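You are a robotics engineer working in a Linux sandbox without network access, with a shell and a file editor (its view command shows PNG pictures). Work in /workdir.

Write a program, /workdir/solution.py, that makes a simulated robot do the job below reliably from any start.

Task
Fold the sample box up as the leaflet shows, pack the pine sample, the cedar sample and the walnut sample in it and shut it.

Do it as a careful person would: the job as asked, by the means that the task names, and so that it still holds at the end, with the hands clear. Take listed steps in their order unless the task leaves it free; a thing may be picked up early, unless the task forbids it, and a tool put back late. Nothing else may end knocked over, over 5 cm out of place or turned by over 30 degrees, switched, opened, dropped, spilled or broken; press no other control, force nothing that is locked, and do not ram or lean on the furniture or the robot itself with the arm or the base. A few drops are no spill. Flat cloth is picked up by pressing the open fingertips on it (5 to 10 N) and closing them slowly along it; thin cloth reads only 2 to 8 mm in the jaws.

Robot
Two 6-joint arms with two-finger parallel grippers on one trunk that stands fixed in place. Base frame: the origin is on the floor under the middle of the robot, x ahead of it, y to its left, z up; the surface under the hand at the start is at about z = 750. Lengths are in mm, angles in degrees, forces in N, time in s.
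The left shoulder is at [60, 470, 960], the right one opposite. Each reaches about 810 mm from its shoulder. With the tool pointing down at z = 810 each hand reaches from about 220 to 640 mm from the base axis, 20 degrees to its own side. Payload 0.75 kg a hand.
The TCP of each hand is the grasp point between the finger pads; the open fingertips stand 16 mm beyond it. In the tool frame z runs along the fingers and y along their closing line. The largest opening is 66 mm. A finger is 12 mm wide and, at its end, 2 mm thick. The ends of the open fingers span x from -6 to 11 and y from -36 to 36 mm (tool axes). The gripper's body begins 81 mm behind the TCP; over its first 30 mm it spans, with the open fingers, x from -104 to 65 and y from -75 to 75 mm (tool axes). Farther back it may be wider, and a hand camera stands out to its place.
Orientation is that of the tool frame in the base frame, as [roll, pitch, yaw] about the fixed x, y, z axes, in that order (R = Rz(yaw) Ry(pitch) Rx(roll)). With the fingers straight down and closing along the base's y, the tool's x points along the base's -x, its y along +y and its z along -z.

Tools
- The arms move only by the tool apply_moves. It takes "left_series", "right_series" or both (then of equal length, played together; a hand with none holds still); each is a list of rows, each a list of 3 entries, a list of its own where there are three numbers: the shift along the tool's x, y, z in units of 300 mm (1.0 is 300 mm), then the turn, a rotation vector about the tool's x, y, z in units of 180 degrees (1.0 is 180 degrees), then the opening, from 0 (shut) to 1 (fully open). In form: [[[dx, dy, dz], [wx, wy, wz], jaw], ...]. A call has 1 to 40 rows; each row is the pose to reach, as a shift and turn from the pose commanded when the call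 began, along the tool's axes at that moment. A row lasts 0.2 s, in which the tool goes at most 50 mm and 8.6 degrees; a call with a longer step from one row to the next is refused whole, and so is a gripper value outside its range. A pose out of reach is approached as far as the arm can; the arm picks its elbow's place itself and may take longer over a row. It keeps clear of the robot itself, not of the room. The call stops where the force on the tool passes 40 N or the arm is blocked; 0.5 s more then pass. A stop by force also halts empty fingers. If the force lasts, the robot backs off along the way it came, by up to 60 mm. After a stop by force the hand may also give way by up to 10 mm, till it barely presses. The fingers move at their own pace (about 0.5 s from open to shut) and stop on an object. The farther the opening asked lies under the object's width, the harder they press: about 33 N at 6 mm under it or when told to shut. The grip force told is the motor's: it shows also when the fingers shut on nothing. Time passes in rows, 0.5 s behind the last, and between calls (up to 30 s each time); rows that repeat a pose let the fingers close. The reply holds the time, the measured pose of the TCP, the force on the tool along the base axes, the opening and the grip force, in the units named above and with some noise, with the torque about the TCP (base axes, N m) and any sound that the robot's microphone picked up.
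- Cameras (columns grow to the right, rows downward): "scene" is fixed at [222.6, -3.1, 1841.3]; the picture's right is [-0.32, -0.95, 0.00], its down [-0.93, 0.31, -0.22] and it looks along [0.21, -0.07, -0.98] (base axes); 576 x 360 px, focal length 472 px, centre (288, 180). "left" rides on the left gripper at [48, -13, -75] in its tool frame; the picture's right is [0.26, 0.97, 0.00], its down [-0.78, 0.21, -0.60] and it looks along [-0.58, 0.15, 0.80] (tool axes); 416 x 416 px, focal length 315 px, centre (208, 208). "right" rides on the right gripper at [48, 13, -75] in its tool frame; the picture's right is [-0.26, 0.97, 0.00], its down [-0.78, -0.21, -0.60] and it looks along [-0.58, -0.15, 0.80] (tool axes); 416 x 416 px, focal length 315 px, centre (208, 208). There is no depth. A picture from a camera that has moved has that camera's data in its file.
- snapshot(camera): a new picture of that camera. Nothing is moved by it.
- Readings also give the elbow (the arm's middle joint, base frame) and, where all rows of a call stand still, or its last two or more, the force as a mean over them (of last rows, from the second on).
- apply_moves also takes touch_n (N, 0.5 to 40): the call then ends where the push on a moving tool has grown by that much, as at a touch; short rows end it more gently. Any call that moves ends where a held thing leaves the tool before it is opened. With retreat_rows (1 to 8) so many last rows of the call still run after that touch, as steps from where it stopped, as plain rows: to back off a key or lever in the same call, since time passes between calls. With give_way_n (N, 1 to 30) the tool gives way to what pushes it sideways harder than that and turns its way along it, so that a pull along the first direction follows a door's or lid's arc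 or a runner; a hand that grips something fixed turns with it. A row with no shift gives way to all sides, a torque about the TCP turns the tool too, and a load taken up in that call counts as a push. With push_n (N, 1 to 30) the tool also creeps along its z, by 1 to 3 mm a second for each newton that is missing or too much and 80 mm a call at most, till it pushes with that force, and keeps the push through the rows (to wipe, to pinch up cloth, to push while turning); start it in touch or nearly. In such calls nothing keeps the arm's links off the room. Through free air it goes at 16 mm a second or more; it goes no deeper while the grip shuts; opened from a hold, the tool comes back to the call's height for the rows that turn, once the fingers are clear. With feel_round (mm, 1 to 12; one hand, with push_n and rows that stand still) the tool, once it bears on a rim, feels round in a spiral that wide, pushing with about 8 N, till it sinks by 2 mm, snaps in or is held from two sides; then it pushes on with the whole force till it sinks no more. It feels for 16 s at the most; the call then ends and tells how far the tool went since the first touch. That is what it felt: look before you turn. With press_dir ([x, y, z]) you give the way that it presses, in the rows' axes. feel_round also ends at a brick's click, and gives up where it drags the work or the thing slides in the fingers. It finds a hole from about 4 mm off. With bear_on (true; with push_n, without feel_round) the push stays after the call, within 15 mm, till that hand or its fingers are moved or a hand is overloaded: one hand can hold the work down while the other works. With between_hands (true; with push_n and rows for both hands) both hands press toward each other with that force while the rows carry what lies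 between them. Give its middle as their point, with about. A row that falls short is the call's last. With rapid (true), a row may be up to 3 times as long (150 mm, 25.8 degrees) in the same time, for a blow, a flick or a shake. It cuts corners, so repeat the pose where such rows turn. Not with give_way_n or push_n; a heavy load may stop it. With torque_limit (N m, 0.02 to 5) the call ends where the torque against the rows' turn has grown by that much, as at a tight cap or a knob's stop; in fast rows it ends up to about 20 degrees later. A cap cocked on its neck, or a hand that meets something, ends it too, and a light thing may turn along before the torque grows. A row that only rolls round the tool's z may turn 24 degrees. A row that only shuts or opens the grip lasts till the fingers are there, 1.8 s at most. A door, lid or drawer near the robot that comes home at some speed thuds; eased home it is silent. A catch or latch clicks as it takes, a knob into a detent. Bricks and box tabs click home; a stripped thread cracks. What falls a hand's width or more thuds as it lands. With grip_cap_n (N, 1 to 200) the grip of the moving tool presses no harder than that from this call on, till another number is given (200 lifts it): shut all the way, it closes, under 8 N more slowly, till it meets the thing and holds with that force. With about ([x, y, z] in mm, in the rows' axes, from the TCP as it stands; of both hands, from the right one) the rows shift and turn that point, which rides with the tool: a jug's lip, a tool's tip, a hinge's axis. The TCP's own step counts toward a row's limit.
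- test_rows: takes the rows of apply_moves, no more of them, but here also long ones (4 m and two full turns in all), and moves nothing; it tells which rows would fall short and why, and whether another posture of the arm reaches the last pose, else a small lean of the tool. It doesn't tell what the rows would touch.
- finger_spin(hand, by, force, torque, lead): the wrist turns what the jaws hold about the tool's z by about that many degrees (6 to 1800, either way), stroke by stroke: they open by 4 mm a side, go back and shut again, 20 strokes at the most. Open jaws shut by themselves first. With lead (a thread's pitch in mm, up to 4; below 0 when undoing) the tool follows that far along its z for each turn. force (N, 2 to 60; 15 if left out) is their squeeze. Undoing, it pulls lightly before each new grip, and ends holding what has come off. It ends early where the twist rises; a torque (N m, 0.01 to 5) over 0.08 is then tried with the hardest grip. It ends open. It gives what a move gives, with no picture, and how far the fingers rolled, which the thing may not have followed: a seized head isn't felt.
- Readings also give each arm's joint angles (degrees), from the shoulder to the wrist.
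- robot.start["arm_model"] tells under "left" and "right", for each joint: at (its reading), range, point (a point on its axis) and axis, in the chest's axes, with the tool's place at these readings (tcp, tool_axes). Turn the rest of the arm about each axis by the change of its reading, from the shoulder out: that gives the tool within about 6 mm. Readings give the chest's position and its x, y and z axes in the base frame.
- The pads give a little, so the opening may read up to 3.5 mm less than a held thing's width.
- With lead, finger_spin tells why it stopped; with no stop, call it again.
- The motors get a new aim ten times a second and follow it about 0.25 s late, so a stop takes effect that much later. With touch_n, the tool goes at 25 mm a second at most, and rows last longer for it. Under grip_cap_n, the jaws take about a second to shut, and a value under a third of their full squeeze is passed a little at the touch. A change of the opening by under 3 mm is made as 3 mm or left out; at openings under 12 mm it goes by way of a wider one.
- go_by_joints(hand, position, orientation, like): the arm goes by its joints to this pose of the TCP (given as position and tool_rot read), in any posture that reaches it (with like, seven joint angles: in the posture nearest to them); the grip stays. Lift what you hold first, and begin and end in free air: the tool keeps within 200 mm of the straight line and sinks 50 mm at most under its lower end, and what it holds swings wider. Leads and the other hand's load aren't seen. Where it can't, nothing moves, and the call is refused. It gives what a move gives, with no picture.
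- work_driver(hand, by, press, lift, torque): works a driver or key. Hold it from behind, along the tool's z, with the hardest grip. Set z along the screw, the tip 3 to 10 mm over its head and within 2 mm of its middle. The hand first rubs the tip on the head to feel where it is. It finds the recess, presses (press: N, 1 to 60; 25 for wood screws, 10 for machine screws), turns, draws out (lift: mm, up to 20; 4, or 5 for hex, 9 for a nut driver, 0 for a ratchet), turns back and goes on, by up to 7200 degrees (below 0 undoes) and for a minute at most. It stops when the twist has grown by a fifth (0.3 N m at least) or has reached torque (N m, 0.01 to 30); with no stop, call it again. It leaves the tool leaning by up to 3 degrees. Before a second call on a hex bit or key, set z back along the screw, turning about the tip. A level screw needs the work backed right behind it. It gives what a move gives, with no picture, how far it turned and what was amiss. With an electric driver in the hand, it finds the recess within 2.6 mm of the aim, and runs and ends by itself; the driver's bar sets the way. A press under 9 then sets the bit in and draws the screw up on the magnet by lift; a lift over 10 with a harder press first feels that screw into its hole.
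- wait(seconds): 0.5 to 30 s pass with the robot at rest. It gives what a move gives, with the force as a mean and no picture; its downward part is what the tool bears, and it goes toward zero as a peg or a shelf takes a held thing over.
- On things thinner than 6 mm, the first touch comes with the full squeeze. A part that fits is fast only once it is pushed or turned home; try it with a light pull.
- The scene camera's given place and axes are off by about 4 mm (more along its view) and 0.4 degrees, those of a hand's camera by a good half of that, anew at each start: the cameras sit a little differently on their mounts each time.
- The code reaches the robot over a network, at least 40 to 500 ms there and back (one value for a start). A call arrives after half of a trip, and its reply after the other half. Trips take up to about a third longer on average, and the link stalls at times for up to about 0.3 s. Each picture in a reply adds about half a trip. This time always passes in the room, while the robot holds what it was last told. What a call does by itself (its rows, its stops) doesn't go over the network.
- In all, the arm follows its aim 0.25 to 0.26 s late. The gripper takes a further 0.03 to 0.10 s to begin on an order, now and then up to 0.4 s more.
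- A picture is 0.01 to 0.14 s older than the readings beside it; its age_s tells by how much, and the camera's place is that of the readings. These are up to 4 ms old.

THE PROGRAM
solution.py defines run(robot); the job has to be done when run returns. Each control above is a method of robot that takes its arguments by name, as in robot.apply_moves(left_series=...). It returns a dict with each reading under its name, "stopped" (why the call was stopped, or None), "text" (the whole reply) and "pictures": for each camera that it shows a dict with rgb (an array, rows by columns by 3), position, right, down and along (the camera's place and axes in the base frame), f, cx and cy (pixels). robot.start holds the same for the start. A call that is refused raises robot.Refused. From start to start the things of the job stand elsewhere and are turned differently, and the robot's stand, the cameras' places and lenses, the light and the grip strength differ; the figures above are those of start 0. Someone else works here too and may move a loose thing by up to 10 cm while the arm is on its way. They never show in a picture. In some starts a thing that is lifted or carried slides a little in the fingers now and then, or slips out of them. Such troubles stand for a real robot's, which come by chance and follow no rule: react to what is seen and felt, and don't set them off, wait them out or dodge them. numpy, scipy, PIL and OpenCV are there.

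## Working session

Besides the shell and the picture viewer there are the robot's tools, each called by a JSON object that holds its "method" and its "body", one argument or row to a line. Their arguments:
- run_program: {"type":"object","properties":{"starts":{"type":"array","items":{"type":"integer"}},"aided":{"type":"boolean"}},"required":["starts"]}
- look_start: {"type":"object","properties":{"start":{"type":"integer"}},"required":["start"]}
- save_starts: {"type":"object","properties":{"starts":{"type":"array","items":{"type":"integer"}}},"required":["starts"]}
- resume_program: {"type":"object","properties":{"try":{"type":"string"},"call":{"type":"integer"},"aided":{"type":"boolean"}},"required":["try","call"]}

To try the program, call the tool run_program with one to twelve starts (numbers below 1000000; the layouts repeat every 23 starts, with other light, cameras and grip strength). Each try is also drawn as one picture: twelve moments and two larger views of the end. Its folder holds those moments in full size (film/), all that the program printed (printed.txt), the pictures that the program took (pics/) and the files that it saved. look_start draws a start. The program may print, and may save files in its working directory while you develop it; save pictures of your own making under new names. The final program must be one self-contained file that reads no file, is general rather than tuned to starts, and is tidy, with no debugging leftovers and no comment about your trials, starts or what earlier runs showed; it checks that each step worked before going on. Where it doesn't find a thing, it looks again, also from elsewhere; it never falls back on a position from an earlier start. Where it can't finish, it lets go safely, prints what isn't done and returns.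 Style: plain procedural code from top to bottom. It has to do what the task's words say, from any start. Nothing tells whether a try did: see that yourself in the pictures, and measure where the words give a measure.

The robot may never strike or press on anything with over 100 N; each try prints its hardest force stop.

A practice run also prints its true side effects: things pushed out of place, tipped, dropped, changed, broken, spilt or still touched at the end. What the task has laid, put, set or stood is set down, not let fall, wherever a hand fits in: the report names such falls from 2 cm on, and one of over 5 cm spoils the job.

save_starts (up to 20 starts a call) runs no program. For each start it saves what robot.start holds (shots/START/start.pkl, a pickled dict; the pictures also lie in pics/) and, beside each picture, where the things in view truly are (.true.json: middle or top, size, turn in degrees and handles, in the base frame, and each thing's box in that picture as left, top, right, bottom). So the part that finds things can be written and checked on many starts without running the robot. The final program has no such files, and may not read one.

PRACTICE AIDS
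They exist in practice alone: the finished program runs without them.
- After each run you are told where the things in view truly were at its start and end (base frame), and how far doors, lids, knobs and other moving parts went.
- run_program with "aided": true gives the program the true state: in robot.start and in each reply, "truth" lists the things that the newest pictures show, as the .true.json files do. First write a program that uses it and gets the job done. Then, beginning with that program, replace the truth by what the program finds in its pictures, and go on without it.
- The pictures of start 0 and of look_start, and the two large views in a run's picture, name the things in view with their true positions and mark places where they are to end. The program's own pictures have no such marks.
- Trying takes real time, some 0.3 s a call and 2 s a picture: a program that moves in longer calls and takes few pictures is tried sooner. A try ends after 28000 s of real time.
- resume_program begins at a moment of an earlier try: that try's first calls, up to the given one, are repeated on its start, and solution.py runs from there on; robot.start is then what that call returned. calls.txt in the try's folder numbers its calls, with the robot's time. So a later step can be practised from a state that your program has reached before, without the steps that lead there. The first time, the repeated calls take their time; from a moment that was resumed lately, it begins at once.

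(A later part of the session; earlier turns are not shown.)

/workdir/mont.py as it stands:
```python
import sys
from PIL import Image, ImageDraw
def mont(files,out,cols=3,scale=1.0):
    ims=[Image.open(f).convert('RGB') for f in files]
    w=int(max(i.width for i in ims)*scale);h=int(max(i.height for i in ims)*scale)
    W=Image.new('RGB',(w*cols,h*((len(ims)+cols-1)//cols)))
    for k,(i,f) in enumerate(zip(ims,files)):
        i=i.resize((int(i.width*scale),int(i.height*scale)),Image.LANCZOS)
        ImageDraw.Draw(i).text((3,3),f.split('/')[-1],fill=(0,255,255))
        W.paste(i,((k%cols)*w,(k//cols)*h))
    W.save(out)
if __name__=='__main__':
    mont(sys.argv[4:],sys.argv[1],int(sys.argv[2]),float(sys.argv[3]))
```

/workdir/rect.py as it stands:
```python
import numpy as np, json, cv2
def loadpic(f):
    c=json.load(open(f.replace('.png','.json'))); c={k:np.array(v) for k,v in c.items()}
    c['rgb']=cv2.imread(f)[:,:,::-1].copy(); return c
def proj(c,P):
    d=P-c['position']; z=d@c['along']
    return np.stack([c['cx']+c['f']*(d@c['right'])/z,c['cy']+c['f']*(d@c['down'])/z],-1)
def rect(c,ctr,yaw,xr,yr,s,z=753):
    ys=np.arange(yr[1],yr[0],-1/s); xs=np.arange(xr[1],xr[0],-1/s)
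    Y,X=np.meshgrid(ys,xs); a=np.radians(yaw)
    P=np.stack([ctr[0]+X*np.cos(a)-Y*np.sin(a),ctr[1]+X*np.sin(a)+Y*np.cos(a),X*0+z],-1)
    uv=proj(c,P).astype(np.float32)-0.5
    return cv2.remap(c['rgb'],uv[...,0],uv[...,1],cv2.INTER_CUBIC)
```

View /workdir/tmp/a.png

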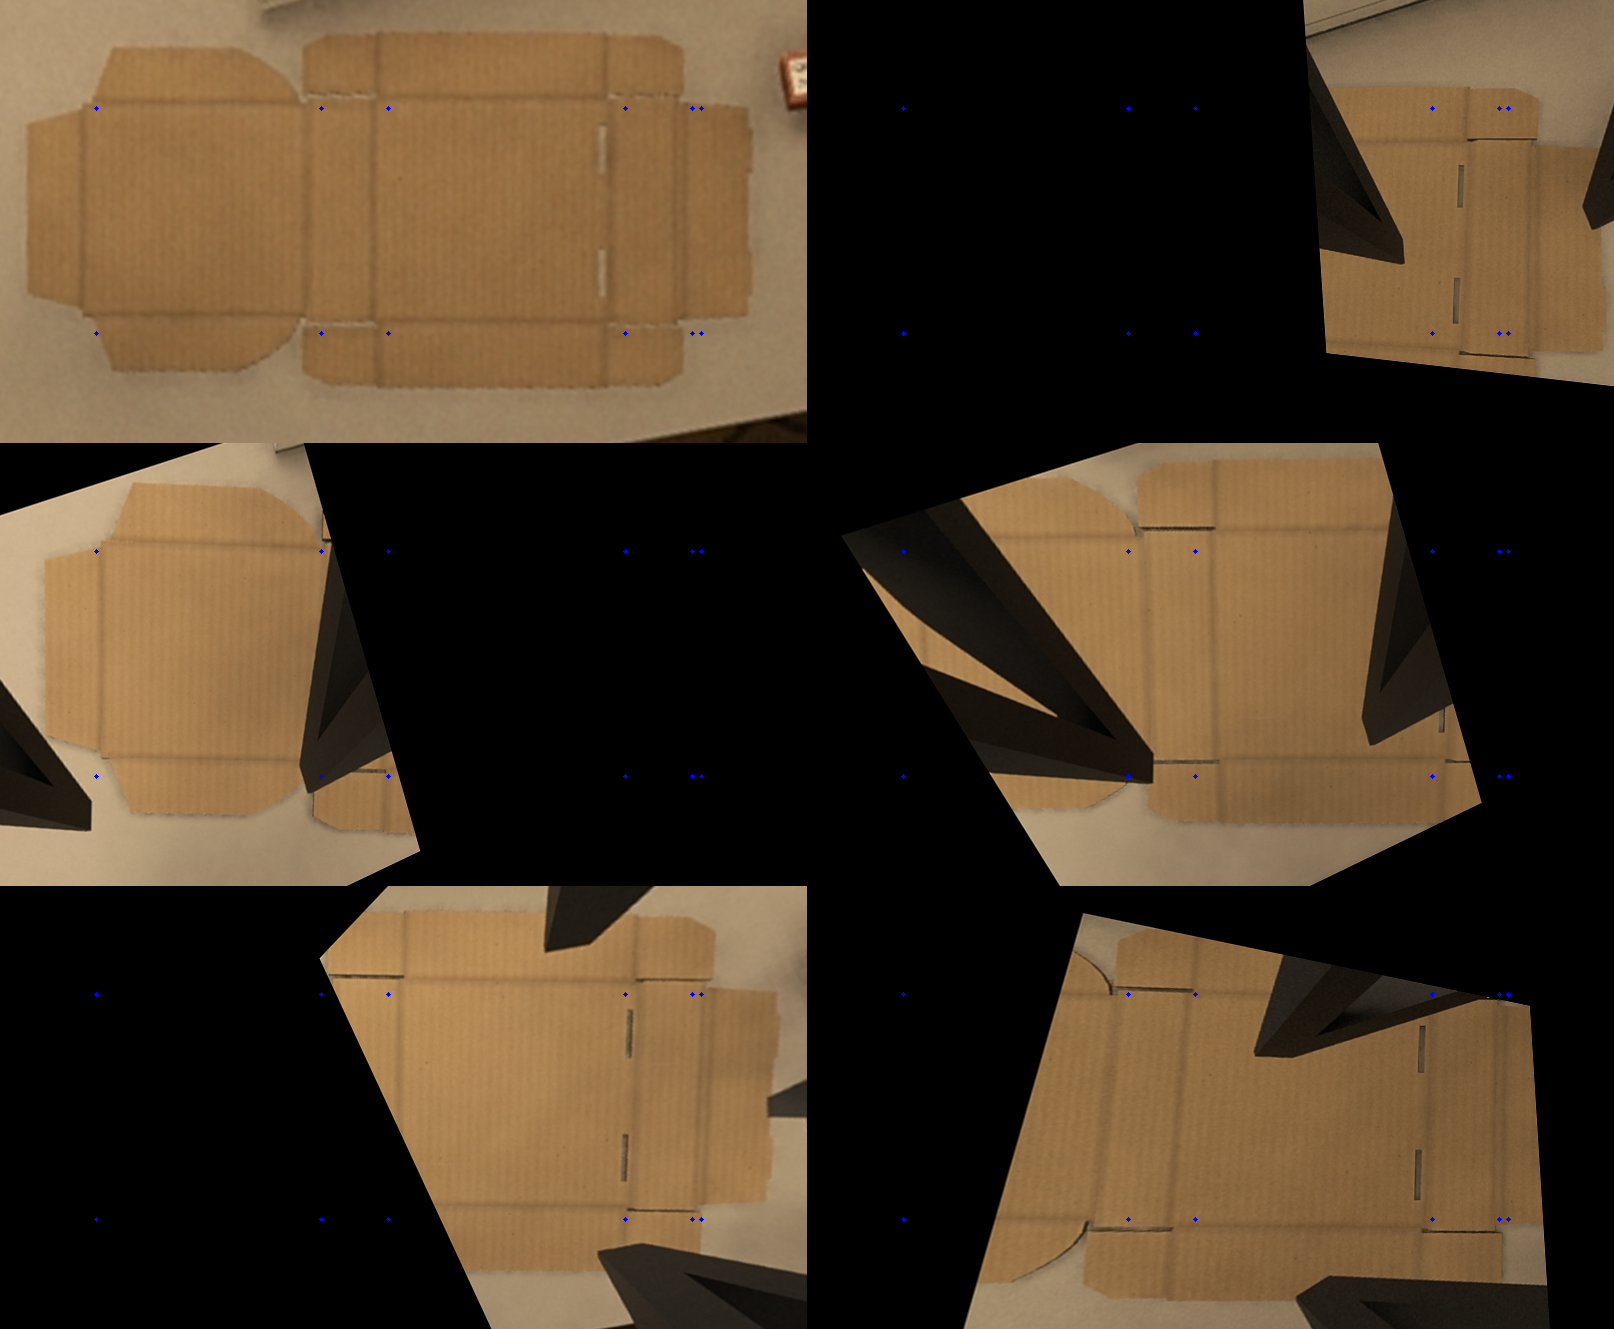

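```bash
cd /workdir; cat > tmp/hfit.py <<'E'
import sys; sys.path.insert(0,'.')
from rect import *
from scipy.optimize import least_squares
from scipy.spatial.transform import Rotation as Rot
from scipy import ndimage as ndi
# dark lines with known place
L=[((-80,y),(80,y)) for y in (-91.5,91.5,142.6,316,-146)]+[((x,-85),(x,85)) for x in(-86.5,86.5)]+[((x,150),(x,305)) for x in(-81.5,81.5)]+[((s*92,y),(s*132,y)) for s in(-1,1) for y in(-88,88)]
pts=[];nr=[]
for a,b in L:
    a=np.array(a,float);b=np.array(b,float);n=int(np.linalg.norm(b-a)/3);d=(b-a)/np.linalg.norm(b-a)
    for t in np.linspace(0,1,n):
        p=a+(b-a)*t
        if abs(p[1]+91.5)<1 and 25<abs(p[0])<70: continue
        pts.append([*p,3]);nr.append([-d[1],d[0],0])
pts=np.array(pts);nr=np.array(nr)
def fit(c,off):
    a=np.radians(-10.3);Rb=Rot.from_euler('z',a).as_matrix();tb=np.array([456,33,750.])+Rb@np.array([*off,0])
    g=ndi.gaussian_filter(c['rgb'].astype(float).sum(2),1.0)
    Rc=np.array([c['right'],c['down'],c['along']]);R=Rc@Rb;t=Rc@(tb-c['position'])
    def pr(R,t,P):
        q=P@R.T+t;return q[...,:2]/q[...,2:]*c['f']+[c['cx']-.5,c['cy']-.5]
    for rng in (9,7,5,4,3,3):
        s=np.arange(-rng-4,rng+4.01,.25)
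        uv=pr(R,t,pts[:,None]+nr[:,None]*s[None,:,None])
        v=ndi.map_coordinates(g,[uv[...,1],uv[...,0]],order=1,cval=0)
        v=ndi.uniform_filter1d(v,3,axis=0)
        ok=v.min(1)>150
        r=np.minimum(v[:,:-32],v[:,32:])-v[:,16:-16]
        k=r.argmax(1);ok&=r.max(1)>8
        tg=uv[np.arange(len(k)),k+16][ok]; nn=(uv[:,-1]-uv[:,0])[ok]
        tn=pr(R,t,pts[ok]+np.cross(nr[ok],[0,0,1]))-pr(R,t,pts[ok]); nn=np.c_[-tn[:,1],tn[:,0]];nn/=np.linalg.norm(nn,axis=1)[:,None]
        def f(x): return np.r_[((pr(Rot.from_rotvec(x[:3]).as_matrix()@R,t+x[3:],pts[ok])-tg)*nn).sum(1),x[:3]*5,x[3:]*.02]
        o=least_squares(f,np.zeros(6),loss='cauchy',f_scale=1,x_scale=[.01]*3+[3]*3);x=o.x
        R=Rot.from_rotvec(x[:3]).as_matrix()@R;t=t+x[3:]
    Rw=R@Rb.T; pw=np.array([456,33,750.])-Rw.T@t
    print(ok.sum(),np.median(abs(o.fun)).round(2),'dpos',(pw-c['position']).round(1),'drot',np.degrees(Rot.from_matrix(Rw.T@Rc).as_rotvec()).round(1))
    c=dict(c);c['position']=pw;c['right'],c['down'],c['along']=Rw
    return c
A='runs/003_start0/pics/';B='runs/004_start0/pics/'
cs=[fit(loadpic(f),o) for f,o in [(A+'027_right.png',(-22,-23)),(A+'020_left.png',(10,0)),(A+'022_left.png',(12,-8)),(B+'020_left.png',(10,-5)),(B+'028_right.png',(-3,3))]]
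def view(c,xr,yr,s=5):
    im=rect(c,(456,33),-10.3,xr,yr,s)
    for y in range(yr[0],yr[1],10):
        u=int((yr[1]-y)*s);cv2.putText(im,str(y),(u-12,10),0,.33,(0,0,255))if y%20==0 else 0
        for x in range(xr[0],xr[1],10):
            v=int((xr[1]-x)*s);cv2.circle(im,(u,v),1,(0,0,255),-1)
            if y==yr[0]:cv2.putText(im,str(x),(2,v+3),0,.35,(0,0,255))
    return im
cv2.imwrite('tmp/a.png',np.vstack([np.hstack([view(cs[0],(0,150),(-210,-60)),view(cs[2],(0,150),(70,220))]),np.hstack([view(cs[1],(-150,0),(220,370)),view(cs[1],(-150,0),(80,230))])])[:,:,::-1])
E
python3 tmp/hfit.py
```

```text
116 0.3 dpos [-0.9  2.9  2.3] drot [ 4.6 -6.2  1.8]
163 0.26 dpos [6.8 1.2 9.4] drot [0.2 3.5 1.5]
261 0.3 dpos [4.1 7.6 8.2] drot [-0.2  2.9  0.8]
230 0.31 dpos [4.2 0.5 6.4] drot [1.5 2.5 0.7]
306 0.32 dpos [-15.9   6.2  -9.1] drot [-1.8 -4.1  0.8]
```

View /workdir/tmp/a.png

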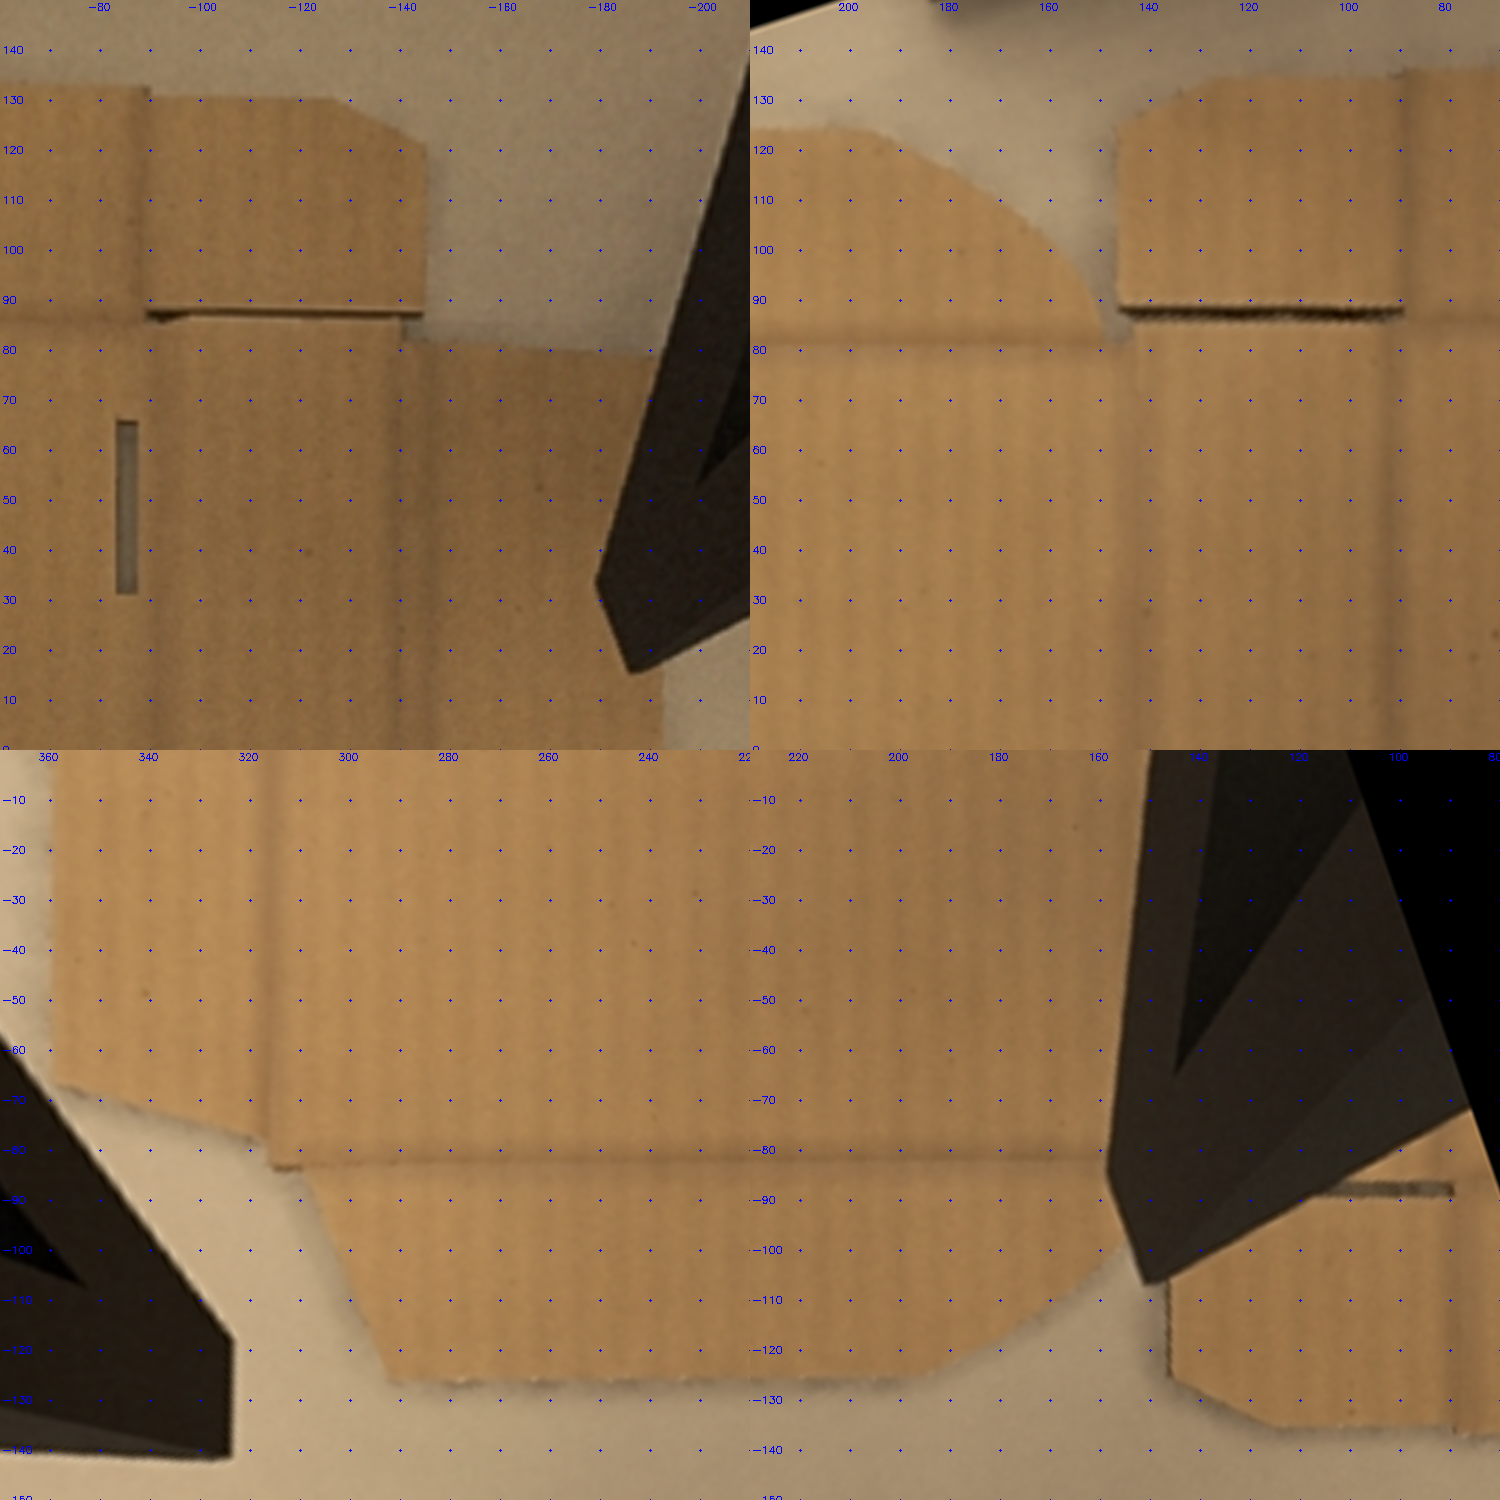

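```bash
cd /workdir
python3 - <<'E'
from rect import *
import re
from scipy.spatial.transform import Rotation as Rot
np.set_printoptions(suppress=True,precision=1)
# own camera: fingertip corners
for nm,pos,Rc,px in (('left',[48,-13,-75],[[.26,.97,0],[-.78,.21,-.6],[-.58,.15,.8]],[(97,112),(98.5,141),(303,163),(291,187)]),):
    Rc=np.array(Rc)
    for u,v in px:
        d=Rc.T@np.array([(u+.5-208)/315,(v+.5-208)/315,1]); print(np.array(pos)+d*(16-pos[2])/d[2])
B='runs/004_start0/pics/'
out=[]
for l,r,ax in (('020_left','021_right',0),('030_left','031_right',0),('027_left','028_right',1),('037_left','038_right',1)):
    cl=loadpic(B+l+'.png');cr=loadpic(B+r+'.png')
    Rc=np.array([[-.26,.97,0],[-.78,-.21,-.6],[-.58,-.15,.8]]);U,_,V=np.linalg.svd(Rc);Rc=U@V
    R=np.array([cr['right'],cr['down'],cr['along']]).T@Rc; p=cr['position']-R@np.array([48,13,-75])
    s=3
    a=np.arange(-130,110,1/s); z=np.arange(-160,50,1/s)
    A,Z=np.meshgrid(a,z)
    o=(33 if l=='020_left' else 0)*np.sign((R.T@(cl['position']-p))[1])
    P=np.stack([A,A*0+o,Z] if ax==0 else [A*0,A,Z],-1)@R.T+p
    print(R.T@(cl['position']-p))
    uv=proj(cl,P).astype(np.float32)-.5
    im=cv2.remap((255*(cl['rgb']/255.)**.6).astype(np.uint8),uv[...,0],uv[...,1],cv2.INTER_CUBIC)
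    for zz in range(-160,50,10):
        for aa in range(-130,110,10): cv2.circle(im,((aa+130)*s,(zz+160)*s),1+(aa==0 or zz==0),(0,255,255),-1)
    out.append(im)
cv2.imwrite('tmp/a.png',np.hstack([out[1],out[2]])[:,:,::-1])
E
```

```text
[  7.7 -36.5  16. ]
[ -1.6 -35.6  16. ]
[ 7.8 29.6 16. ]
[-1.9 29.7 16. ]
[ 13.4 233.5  72.8]
[ 13.3 235.2  70.9]
[233.1  -9.7  73.4]
[234.6  -8.5  71.3]
```

View /workdir/tmp/a.png

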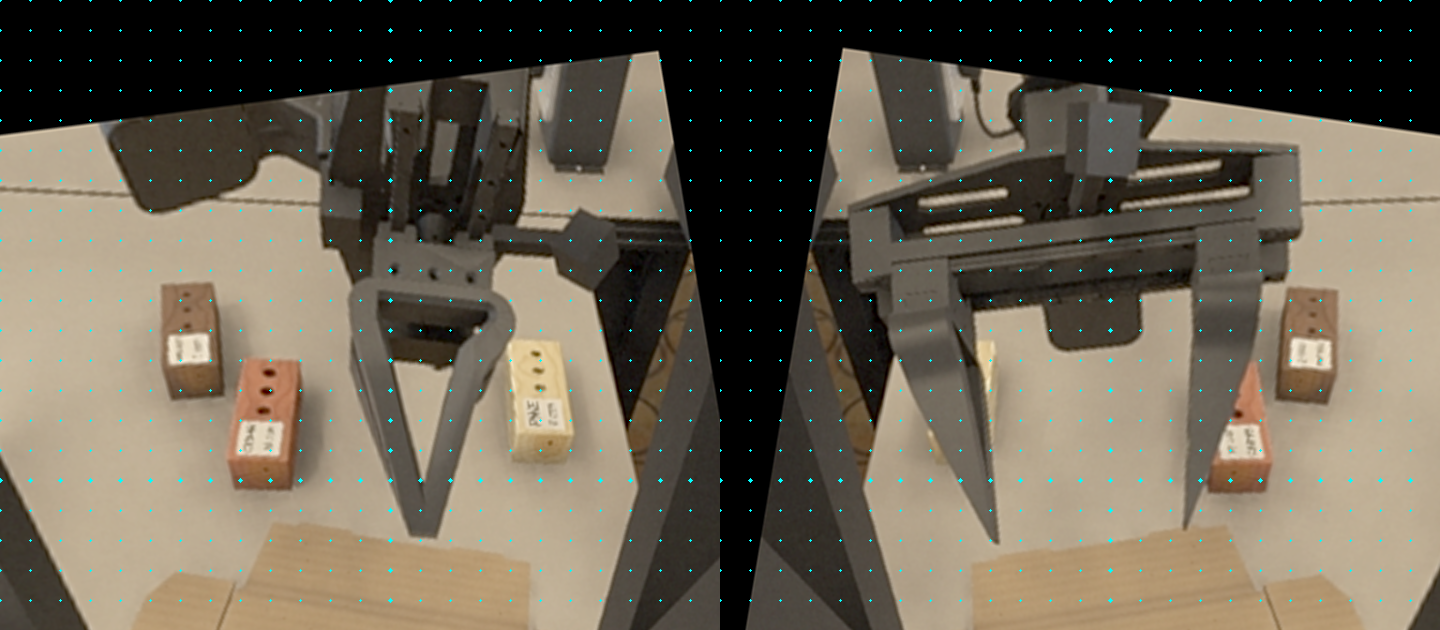

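```bash
cd /workdir
cat > lib0.py <<'E'
import numpy as np, json, pickle
from scipy.spatial.transform import Rotation as Rot
np.set_printoptions(suppress=True,precision=1,linewidth=200)
H=('left','right')
def pose(r,h):
    return np.array(r[h+'_position'],float), Rot.from_euler('xyz',r[h+'_tool_rot'],degrees=True).as_matrix()
def Rz(a): return Rot.from_euler('z',a,degrees=True).as_matrix()
def Ry(a): return Rot.from_euler('y',a,degrees=True).as_matrix()
def Rx(a): return Rot.from_euler('x',a,degrees=True).as_matrix()
def down(yaw=0,pitch=0,roll=0):
    return Rz(yaw)@Ry(-pitch)@Rx(roll)@np.diag([-1.,1,-1])
def ori(az,tilt,spin=0):
    """fingers lean by tilt toward azimuth az; spin: heading of the tool's -x (0: toward +x)"""
    return Rz(az)@Ry(-tilt)@Rz(spin-az)@np.diag([-1.,1,-1])
class S: pass
def init(robot):
    S.robot=robot; S.r=robot.start
    S.cmd={h:pose(robot.start,h) for h in H}
    S.jaw={h:min(1,robot.start[h+'_width']/65.9) for h in H}
def things(r):
    t=r['truth']; t=t['things'] if isinstance(t,dict) else t
    return {x['name'].replace('sample box ',''):x for x in t}
def truth(show=True,cam='scene'):
    T=things(S.robot.snapshot(camera=cam))
    if show:
        b=T.get('sample box',{})
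        print('  T',b.get('centre'),b.get('yaw'),b.get('tilt'),{''.join(w[0] for w in k.split()):round(v['now']) for k,v in T.items() if 'now' in v and abs(v['now'])>=1})
    return T
def play(step=40,astep=7,hold=0,quiet=False,**kw):
    """each hand: list of (p,R,jaw) waypoints"""
    tg={h:kw.pop(h) for h in H if h in kw}
    m=max(len(v) for v in tg.values())
    tg={h:list(v)+[v[-1]]*(m-len(v)) for h,v in tg.items()}
    rows={h:[] for h in tg}; prev={h:S.cmd[h] for h in tg}
    for i in range(m):
        n=1
        for h in tg:
            p,R,j=tg[h][i];p0,R0=prev[h]
            n=max(n,int(np.ceil(np.linalg.norm(np.array(p)-p0)/step)),int(np.ceil(np.degrees(Rot.from_matrix(R0.T@R).magnitude())/astep)))
        for h in tg:
            p,R,j=tg[h][i];p0,R0=prev[h];w=Rot.from_matrix(R0.T@R).as_rotvec()
            rows[h]+=[(p0+(np.array(p)-p0)*k/n,R0@Rot.from_rotvec(w*k/n).as_matrix(),j) for k in range(1,n+1)]
            prev[h]=(np.array(p,float),R)
    for h in tg: rows[h]+=[rows[h][-1]]*hold
    N=len(rows[h])
    for i in range(0,N,40):
        a={}
        for h in tg:
            p0,R0=S.cmd[h]
            a[h+'_series']=[[list(R0.T@(p-p0)/300),list(Rot.from_matrix(R0.T@R).as_rotvec()/np.pi),j] for p,R,j in rows[h][i:i+40]]
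            S.cmd[h]=rows[h][i:i+40][-1][:2]; S.jaw[h]=rows[h][i:i+40][-1][2]
        S.r=S.robot.apply_moves(**a,**kw)
        extra=[l for l in S.r['text'].split('\n') if not l.startswith(('t:','left_','right_','chest','left joints','right joints'))]
        for h in tg:
            p,R=pose(S.r,h)
            if not quiet or extra: print(h[0],'%.0f'%S.r['t'],'p',p,'err',p-S.cmd[h][0],'rot',np.degrees(Rot.from_matrix(R@S.cmd[h][1].T).as_rotvec()),'F',np.round(S.r[h+'_force']),'w',S.r[h+'_width'],*extra)
            if S.r['stopped']: S.cmd[h]=(p,R)
        if S.r['stopped']: break
    return S.r
def go(**kw):
    for h in H:
        if h in kw: kw[h]=[kw[h]]
    return play(**kw)
def setbox(T):
    b=T['sample box']; S.Rb=Rz(b['yaw']); S.pb=np.array([*b['centre'][:2],750.]); S.yaw=b['yaw']
def tip(pb,Rb,jaw=0,side=0):
    """pose for a fingertip (side -1/0/+1 along tool y) at pb, both in the box frame"""
    R=S.Rb@Rb
    return S.pb+S.Rb@np.array(pb,float)-R@np.array([2.8,side*33*jaw,16]),R,jaw
E
cat > body.py <<'E'
def run(robot):
    init(robot); setbox(things(robot.start))
    Rr=ori(60,30,60)
    Rl=ori(-90,50,0)   # spatula on the lid flap
    side=1 if (Rl@[0,1,0])[2]<0 else -1
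    go(left=([400,400,950],down(0,0),1),right=tip([0,0,80],Rr,0))
    go(left=tip([0,385,60],Rl,1,side),right=tip([0,0,15],Rr,0))
    for z in (8,4,0,-4,-8,-12): go(right=tip([0,0,z],Rr,0),hold=2)
    for z in (15,8,4,0,-4,-8): go(left=tip([0,385,z],Rl,1,side),hold=2)
    robot.snapshot(camera='left')
    for y in (365,355,345,335): 
        go(left=tip([0,y,-8],Rl,1,side),step=5); truth();robot.snapshot(camera='left')
    for y,z in ((335,10),(330,20)):
        go(left=tip([0,y,z],Rl,1,side),step=5); truth();robot.snapshot(camera='left')
    go(left=tip([0,400,30],Rl,1,side),step=10); truth()
E
cat lib0.py body.py > solution.py
```

```text
(no output)
```

{"method": "run_program", "body": {
  "starts": [0],
  "aided": true
}}

```text
start 0: the program ran to its end; ended at 29 s after 35 calls; force stops 0; side effects: sample box is still touched; picture: runs/005_start0/film.png
truly, at the start (base frame, mm): sample box middle [456.0, 33.0, 751.0], turned -10.0 degrees; pine sample middle [325.0, -287.0, 763.0], turned -91.0 degrees; sample box inside top [456.0, 35.0, 753.0], turned -10.0 degrees; cedar sample middle [509.0, -255.0, 763.0], turned -90.0 degrees; walnut sample middle [571.0, -342.0, 763.0], turned -80.0 degrees; sample box left side middle [346.0, 53.0, 751.0], turned to 0.0 degrees (shut 90.0, open 0.0); sample box left back ear middle [367.0, 168.0, 751.0], turned to 0.0 degrees (shut 90.0, open 0.0); sample box left front ear middle [325.0, -62.0, 751.0], turned to -0.0 degrees (shut 90.0, open 0.0); sample box inner wall middle [425.0, -139.0, 751.0], turned to 0.0 degrees (shut 90.0, open 0.0); sample box wall top middle [430.0, -111.0, 751.0], turned to -0.0 degrees (shut 90.0, open 0.0); sample box back wall middle [477.0, 149.0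, 751.0], turned to -0.0 degrees (shut 90.0, open 0.0); sample box front wall middle [435.0, -82.0, 751.0], turned to -0.0 degrees (shut 90.0, open 0.0); sample box right front ear middle [545.0, -103.0, 751.0], turned to -0.0 degrees (shut 90.0, open 0.0); sample box right side middle [566.0, 13.0, 751.0], turned to 0.0 degrees (shut 90.0, open 0.0); sample box left lid wing middle [398.0, 280.0, 751.0], turned to 0.0 degrees (shut 90.0, open 0.0); sample box right back ear middle [587.0, 128.0, 751.0], turned to 0.0 degrees (shut 90.0, open 0.0)
truly, at the end (base frame, mm): sample box middle [460.0, 36.0, 751.0], turned -9.0 degrees; pine sample middle [325.0, -287.0, 763.0], turned -91.0 degrees; sample box inside top [460.0, 37.0, 753.0], turned -9.0 degrees; cedar sample middle [509.0, -255.0, 763.0], turned -90.0 degrees; walnut sample middle [571.0, -342.0, 763.0], turned -80.0 degrees; sample box lid flap middle [514.0, 368.0, 752.0], turned to 1.0 degrees (shut 90.0, open 0.0); sample box left side middle [349.0, 53.0, 752.0], turned to 0.1 degrees (shut 90.0, open 0.0); sample box back wall middle [479.0, 151.0, 752.0], turned to 0.3 degrees (shut 90.0, open 0.0); sample box front wall middle [442.0, -80.0, 752.0], turned to 0.1 degrees (shut 90.0, open 0.0); sample box right side middle [571.0, 18.0, 752.0], turned to 0.0 degrees (shut 90.0, open 0.0); sample box wall top middle [437.0, -109.0, 752.0], turned to -0.0 degrees (shut 90.0, open 0.0); sample box left back ear middle [368.0, 169.0, 752.0], turned to 0.0 degrees (shut 90.0, open 0.0); sample box left front ear middle [331.0, -63.0, 752.0], turned to -0.0 degrees (shut 90.0, open 0.0); sample box right back ear middle [589.0, 133.0, 752.0], turned to 0.1 degrees (shut 90.0, open 0.0); sample box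 lid middle [497.0, 262.0, 752.0], turned to -0.4 degrees (shut 90.0, open 0.0); sample box right front ear middle [552.0, -98.0, 752.0], turned to 0.0 degrees (shut 90.0, open 0.0)
truly, parts that move: sample box left side turns from 90 (shut) to 0 (open) degrees: 0 at the start, 0 to 0.1 on the way, 0.1 at the end; sample box left back ear turns from 90 (shut) to 0 (open) degrees: 0 at the start, 0 to 0 on the way, 0 at the end; sample box left front ear turns from 90 (shut) to 0 (open) degrees: -0 at the start, -0 to -0 on the way, -0 at the end; sample box inner wall turns from 90 (shut) to 0 (open) degrees: 0 at the start, 0 to 0 on the way, -0 at the end; sample box wall top turns from 90 (shut) to 0 (open) degrees: -0 at the start, -0 to -0 on the way, -0 at the end; sample box back wall turns from 90 (shut) to 0 (open) degrees: -0 at the start, -0 to 0.6 on the way, 0.3 at the end; sample box front wall turns from 90 (shut) to 0 (open) degrees: -0 at the start, -0 to 0.1 on the way, 0.1 at the end; sample box right front ear turns from 90 (shut) to 0 (open) degrees: -0 at the start, -0 to -0 on the way, 0 at the end
l 2 p [399.6 397.8 946.2] err [-0.4 -2.2 -3.8] rot [-0.9  0.6  0.3] F [ 9. -2.  0.] w 65.9
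r 2 p [453.6  23.5 843.9] err [ 1.2 -5.2 -1.4] rot [-0.8  0.2 -0.7] F [ -8. -11.   1.] w 0.0
l 4 p [519.  397.9 844.3] err [-5.1 -4.9 -1.3] rot [-0.8  0.7  0.1] F [-10.  -2.   2.] w 65.9
r 4 p [455.4  28.7 784. ] err [ 3.  -0.   3.7] rot [-0.3 -0.3  0.1] F [-0. -2.  3.] w 0.0
r 6 p [455.3  28.5 777. ] err [ 2.9 -0.2  3.7] rot [-0.3 -0.5  0.1] F [1. 1. 3.] w 0.0
r 7 p [454.9  27.9 770.9] err [ 2.5 -0.8  1.6] rot [-0.5 -0.3  0.1] F [-2. -3.  3.] w 0.0
r 8 p [455.1  28.4 769.8] err [ 2.7 -0.3  4.5] rot [-0.3 -0.5  0.2] F [-3. -4.  4.] w 0.0
r 9 p [456.1  29.5 769.4] err [3.7 0.8 8.1] rot [ 0.1 -0.7  0.2] F [-5. -8.  9.] w 0.0
r 10 p [457.   30.5 769.3] err [ 4.6  1.8 12. ] rot [ 0.3 -0.9  0.2] F [ -9. -10.  11.] w 0.0
r 12 p [458.   31.9 769.3] err [ 5.6  3.2 16. ] rot [ 0.7 -1.2  0.2] F [ -8. -11.  13.] w 0.0
l 13 p [520.5 397.8 799.3] err [-3.6 -5.  -1.3] rot [-1.1  0.7  0.2] F [-9. -2.  4.] w 65.9
l 14 p [520.8 398.1 792.2] err [-3.3 -4.7 -1.4] rot [-1.1  0.8  0.1] F [-9. -2.  4.] w 65.9
l 15 p [521.  398.  789.1] err [-3.1 -4.8 -0.5] rot [-1.1  0.8  0.2] F [-10.  -2.   4.] w 65.9
l 16 p [521.3 397.9 784.9] err [-2.8 -4.9 -0.7] rot [-1.1  0.7  0.2] F [-8. -1.  4.] w 65.9
l 18 p [521.  398.2 780.8] err [-3.1 -4.6 -0.8] rot [-1.1  0.6  0.2] F [-7. -2.  4.] w 65.9
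l 19 p [521.2 397.8 778.4] err [-2.9 -5.   0.8] rot [-1.2  0.7  0.2] F [-11.  -1.   6.] w 65.6
l 20 p [523.4 396.5 778.1] err [ 2.8 13.4  0.5] rot [-1.3  0.3  1.9] F [7. 8. 5.] w 65.4
  T [459.0, 38.0, 751.0] -10.0 0 {}
l 21 p [524.6 390.1 778.6] err [ 5.8 16.8  1. ] rot [-1.  -0.1  2.4] F [7. 6. 0.] w 65.8
  T [459.0, 38.0, 751.0] -10.0 0 {}
l 23 p [525.1 382.1 778.4] err [ 8.  18.6  0.8] rot [-1.  -0.6  2.6] F [9. 9. 3.] w 65.8
  T [459.0, 38.0, 751.0] -10.0 0 {}
l 24 p [525.1 381.7 778.5] err [ 9.7 28.1  0.9] rot [-0.7 -0.8  3.5] F [ 9. 13.  2.] w 65.9
  T [459.0, 38.0, 751.0] -10.0 0 {}
l 25 p [522.6 380.8 786.2] err [ 7.2 27.2 -9.4] rot [-0.2 -0.3  3.5] F [11. 11. -6.] w 65.9
  T [460.0, 37.0, 751.0] -10.0 0 {'l': 2}
l 27 p [522.7 380.  796.8] err [ 8.2 31.3 -8.8] rot [-0.1 -0.2  3.8] F [11. 12. -5.] w 65.9
  T [460.0, 36.0, 751.0] -10.0 0 {'l': 4}
l 29 p [524.  411.  813.8] err [-2.7 -6.6 -1.8] rot [-1.2  0.5  0.2] F [-11.  -2.   4.] w 65.9
  T [460.0, 36.0, 751.0] -9.0 0 {'lf': 1}
```

```bash
cd /workdir
cat > body.py <<'E'
def run(robot):
    init(robot); setbox(things(robot.start))
    Rr=ori(70,35,70)
    Rl=ori(0,35,90)@Rz(180)
    go(left=([330,200,950],S.Rb@ori(0,20,-45),0),right=tip([20,-30,80],Rr,0),quiet=True)
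    go(left=tip([-155,20,60],Rl,0),right=tip([20,-30,15],Rr,0))
    go(left=tip([-155,20,10],Rl,0),right=tip([20,-30,-10],Rr,0),step=8)
    go(left=tip([-155,20,-5],Rl,0),step=5)
    go(left=tip([-127,20,-3],Rl,0),step=5);truth()
    def arc(a,r): return [-86.5-r*np.cos(np.radians(a)),20,1.5+r*np.sin(np.radians(a))]
    for a in (15,30,45):
        go(left=tip(arc(a,40),Rl,0),step=4);truth()
    robot.snapshot(camera='left')
    go(left=tip([-150,20,25],Rl,0),step=8);truth()
    play(left=[tip([-150,20,3],Rl,0),tip([-127,20,3],Rl,0),tip(arc(20,40),Rl,0)],step=6)
    for b in (70,90,110,130,150,170):
        play(left=[tip(arc(a,38),Rl,0) for a in range(40,b+1,10)],step=8);truth()
        play(left=[tip(arc(a,38),Rl,0) for a in range(b,19,-10)],step=10,quiet=True);truth()
    robot.wait(seconds=20);truth()
E
cat lib0.py body.py > solution.py
```

```text
(no output)
```

{"method": "run_program", "body": {
  "starts": [0],
  "aided": true
}}

```text
start 0: the program ran to its end; ended at 72 s after 42 calls; force stops 0; side effects: sample box is still touched; picture: runs/006_start0/film.png
truly, at the start (base frame, mm): sample box middle [456.0, 33.0, 751.0], turned -10.0 degrees; pine sample middle [325.0, -287.0, 763.0], turned -91.0 degrees; sample box inside top [456.0, 35.0, 753.0], turned -10.0 degrees; cedar sample middle [509.0, -255.0, 763.0], turned -90.0 degrees; walnut sample middle [571.0, -342.0, 763.0], turned -80.0 degrees; sample box left side middle [346.0, 53.0, 751.0], turned to 0.0 degrees (shut 90.0, open 0.0); sample box left back ear middle [367.0, 168.0, 751.0], turned to 0.0 degrees (shut 90.0, open 0.0); sample box left front ear middle [325.0, -62.0, 751.0], turned to -0.0 degrees (shut 90.0, open 0.0); sample box inner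 wall middle [425.0, -139.0, 751.0], turned to 0.0 degrees (shut 90.0, open 0.0); sample box wall top middle [430.0, -111.0, 751.0], turned to -0.0 degrees (shut 90.0, open 0.0); sample box back wall middle [477.0, 149.0, 751.0], turned to -0.0 degrees (shut 90.0, open 0.0); sample box front wall middle [435.0, -82.0, 751.0], turned to -0.0 degrees (shut 90.0, open 0.0); sample box right front ear middle [545.0, -103.0, 751.0], turned to -0.0 degrees (shut 90.0, open 0.0); sample box right side middle [566.0, 13.0, 751.0], turned to 0.0 degrees (shut 90.0, open 0.0); sample box left lid wing middle [398.0, 280.0, 751.0], turned to 0.0 degrees (shut 90.0, open 0.0); sample box right back ear middle [587.0, 128.0, 751.0], turned to 0.0 degrees (shut 90.0, open 0.0)
truly, at the end (base frame, mm): sample box middle [463.0, 36.0, 751.0], turned -10.0 degrees; pine sample middle [325.0, -287.0, 763.0], turned -91.0 degrees; sample box inside top [464.0, 37.0, 753.0], turned -10.0 degrees; cedar sample middle [509.0, -255.0, 763.0], turned -90.0 degrees; walnut sample middle [571.0, -342.0, 763.0], turned -80.0 degrees; sample box left side middle [353.0, 55.0, 751.0], turned to 0.0 degrees (shut 90.0, open 0.0); sample box front wall middle [443.0, -80.0, 751.0], turned to 0.0 degrees (shut 90.0, open 0.0); sample box left back ear middle [373.0, 170.0, 752.0], turned to 0.5 degrees (shut 90.0, open 0.0); sample box right side middle [574.0, 16.0, 752.0], turned to 0.0 degrees (shut 90.0, open 0.0); sample box wall top middle [438.0, -109.0, 752.0], turned to -0.0 degrees (shut 90.0, open 0.0); sample box right front ear middle [554.0, -99.0, 752.0], turned to 0.0 degrees (shut 90.0, open 0.0); sample box inner wall middle [434.0, -137.0, 752.0], turned to -0.0 degrees (shut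 90.0, open 0.0); sample box back wall middle [484.0, 151.0, 751.0], turned to 0.0 degrees (shut 90.0, open 0.0); sample box left front ear middle [333.0, -61.0, 752.0], turned to 0.0 degrees (shut 90.0, open 0.0); sample box right back ear middle [594.0, 131.0, 752.0], turned to 0.0 degrees (shut 90.0, open 0.0); sample box left lid wing middle [403.0, 282.0, 752.0], turned to 0.0 degrees (shut 90.0, open 0.0)
truly, parts that move: sample box left side turns from 90 (shut) to 0 (open) degrees: 0 at the start, 0 to 0 on the way, 0 at the end; sample box left back ear turns from 90 (shut) to 0 (open) degrees: 0 at the start, 0 to 0.5 on the way, 0.5 at the end; sample box left front ear turns from 90 (shut) to 0 (open) degrees: -0 at the start, -0 to 0.1 on the way, 0 at the end; sample box inner wall turns from 90 (shut) to 0 (open) degrees: 0 at the start, 0 to 0 on the way, -0 at the end; sample box wall top turns from 90 (shut) to 0 (open) degrees: -0 at the start, -0 to -0 on the way, -0 at the end; sample box back wall turns from 90 (shut) to 0 (open) degrees: -0 at the start, -0 to -0 on the way, 0 at the end; sample box front wall turns from 90 (shut) to 0 (open) degrees: -0 at the start, -0 to -0 on the way, 0 at the end; sample box right front ear turns from 90 (shut) to 0 (open) degrees: -0 at the start, -0 to -0 on the way, 0 at the end
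l 4 p [296.8  81.4 827.4] err [-0.5  3.   4.3] rot [-0.1 -0.4  0.4] F [-2.  7.  3.] w 0.0
r 4 p [471.2  -6.3 784.7] err [ 4.2 -0.3  5. ] rot [-0.3 -0.3 -0.2] F [1. 1. 3.] w 0.0
l 6 p [298.   80.  777.2] err [0.7 1.6 4.1] rot [-0.1 -0.6  0.2] F [-2.  5.  4.] w 0.0
r 6 p [473.3  -4.2 769.6] err [ 6.3  1.8 14.9] rot [ 0.5 -1.1 -0.4] F [-8. -7. 12.] w 0.0
l 8 p [298.1  79.2 762.2] err [0.8 0.8 4.1] rot [-0.1 -0.5  0.1] F [-2.  6.  5.] w 0.0
l 9 p [324.3  72.6 764.5] err [-0.6 -1.   4.4] rot [-0.4 -0.5  0.2] F [-4.  7.  4.] w 0.0
  T [463.0, 35.0, 751.0] -10.0 0 {}
l 11 p [325.1  74.  769. ] err [-1.6  0.7 -6. ] rot [ 0.4 -0.1  0.1] F [ 0. -3. -7.] w 0.0
  T [463.0, 35.0, 751.0] -10.0 0 {}
l 12 p [328.5  75.7 777.1] err [-2.1  3.1 -7.5] rot [ 0.8  0.2 -0.1] F [-1.  1. -6.] w 0.0
  T [463.0, 35.0, 751.0] -10.0 0 {}
l 13 p [334.4  75.1 785. ] err [-2.5  3.6 -7.9] rot [ 0.8  0.2 -0.1] F [-1.  1. -6.] w 0.0
  T [463.0, 35.0, 751.0] -10.0 0 {}
l 15 p [304.8  78.1 785.5] err [ 2.6  0.5 -2.6] rot [ 0.4 -0.2  0.1] F [ 4. -8. -6.] w 0.0
  T [463.0, 35.0, 751.0] -10.0 0 {}
l 18 p [324.8  75.3 771.8] err [-2.9  2.2 -6.5] rot [ 0.7  0.2 -0.1] F [-1.  1. -6.] w 0.0
l 20 p [349.2  71.5 793.5] err [-2.8  2.7 -6.8] rot [0.7 0.2 0. ] F [-1.  2. -5.] w 0.0
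  T [463.0, 35.0, 751.0] -10.0 0 {}
  T [463.0, 35.0, 751.0] -10.0 0 {}
l 24 p [362.5  67.9 801.4] err [-2.3  1.3 -1.2] rot [ 0.2 -0.  -0. ] F [-3.  5. -2.] w 0.0
  T [463.0, 35.0, 751.0] -10.0 0 {}
  T [463.0, 35.0, 751.0] -10.0 0 {}
l 28 p [375.4  64.8 804.1] err [-2.2  0.5  3.8] rot [-0.2 -0.3  0.1] F [-4.  8.  2.] w 0.0
  T [463.0, 35.0, 751.0] -10.0 0 {}
  T [463.0, 35.0, 751.0] -10.0 0 {}
l 34 p [386.2  62.1 797. ] err [-2.6 -0.2  3.3] rot [-0.1 -0.2  0. ] F [-5.  7.  3.] w 0.0
  T [463.0, 35.0, 751.0] -10.0 0 {}
  T [463.0, 35.0, 751.0] -10.0 0 {}
l 40 p [395.   61.  787.2] err [-2.2  0.2  3.6] rot [-0.1 -0.1  0.1] F [-5.  7.  4.] w 0.0
  T [463.0, 35.0, 751.0] -10.0 0 {}
  T [463.0, 35.0, 751.0] -10.0 0 {}
l 47 p [399.3  59.9 774.7] err [-2.3 -0.2  3.5] rot [ 0.1 -0.1 -0.3] F [-5.  7.  4.] w 0.0
  T [463.0, 35.0, 751.0] -10.0 0 {}
  T [463.0, 35.0, 751.0] -10.0 0 {}
  T [463.0, 36.0, 751.0] -10.0 0 {}
```

```bash
cd /workdir; cat >> lib0.py <<'E'
def shift(h,d,**kw):
    p,R=S.cmd[h]; return go(**{h:(p+np.array(d,float),R,S.jaw[h])},**kw)
def land(h,depth=6):
    """go down until the reading lags by depth more than in free air; returns z offset"""
    shift(h,[0,0,-4],quiet=True); e0=min(pose(S.r,h)[0][2]-S.cmd[h][0][2],5)
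    for k in range(15):
        shift(h,[0,0,-4],quiet=True); e=pose(S.r,h)[0][2]-S.cmd[h][0][2]
        if e>max(e0,3)+depth: break
    p,R=pose(S.r,h); t=p+R@[2.8,0,16]
    print(h,'landed tip',S.Rb.T@(t-S.pb),'e',e,'F',S.r[h+'_force'])
    return t[2]-750
E
cat > body.py <<'E'
def run(robot):
    init(robot); setbox(things(robot.start))
    Rr=ori(70,35,70)
    Rl=ori(0,35,90)@Rz(180)
    go(left=([330,200,950],S.Rb@ori(0,20,-45),0),right=tip([20,-30,80],Rr,0),quiet=True)
    go(left=tip([-155,20,60],Rl,0),right=tip([20,-30,15],Rr,0),quiet=True)
    land('right',12);setbox(truth())
    go(left=tip([-155,20,10],Rl,0),step=8)
    z=land('left',2)
    go(left=tip([-125,20,z-5],Rl,0),step=5);truth()
    def arc(a,r): return [-86.5-r*np.cos(np.radians(a)),20,z+1.5+r*np.sin(np.radians(a))]
    for a in (15,30,45):
        go(left=tip(arc(a,40),Rl,0),step=4);truth()
    robot.snapshot(camera='left')
    go(left=tip([-150,20,25+z],Rl,0),step=8);truth()
    play(left=[tip([-150,20,z-5],Rl,0),tip([-125,20,z-5],Rl,0),tip(arc(20,40),Rl,0)],step=6)
    for b in (70,90,110,130,150,170):
        play(left=[tip(arc(a,38),Rl,0) for a in range(40,b+1,10)],step=8);truth()
        play(left=[tip(arc(a,38),Rl,0) for a in range(b,19,-10)],step=10,quiet=True);truth()
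    robot.wait(seconds=20);truth()
E
cat lib0.py body.py > solution.py
```

```text
(no output)
```

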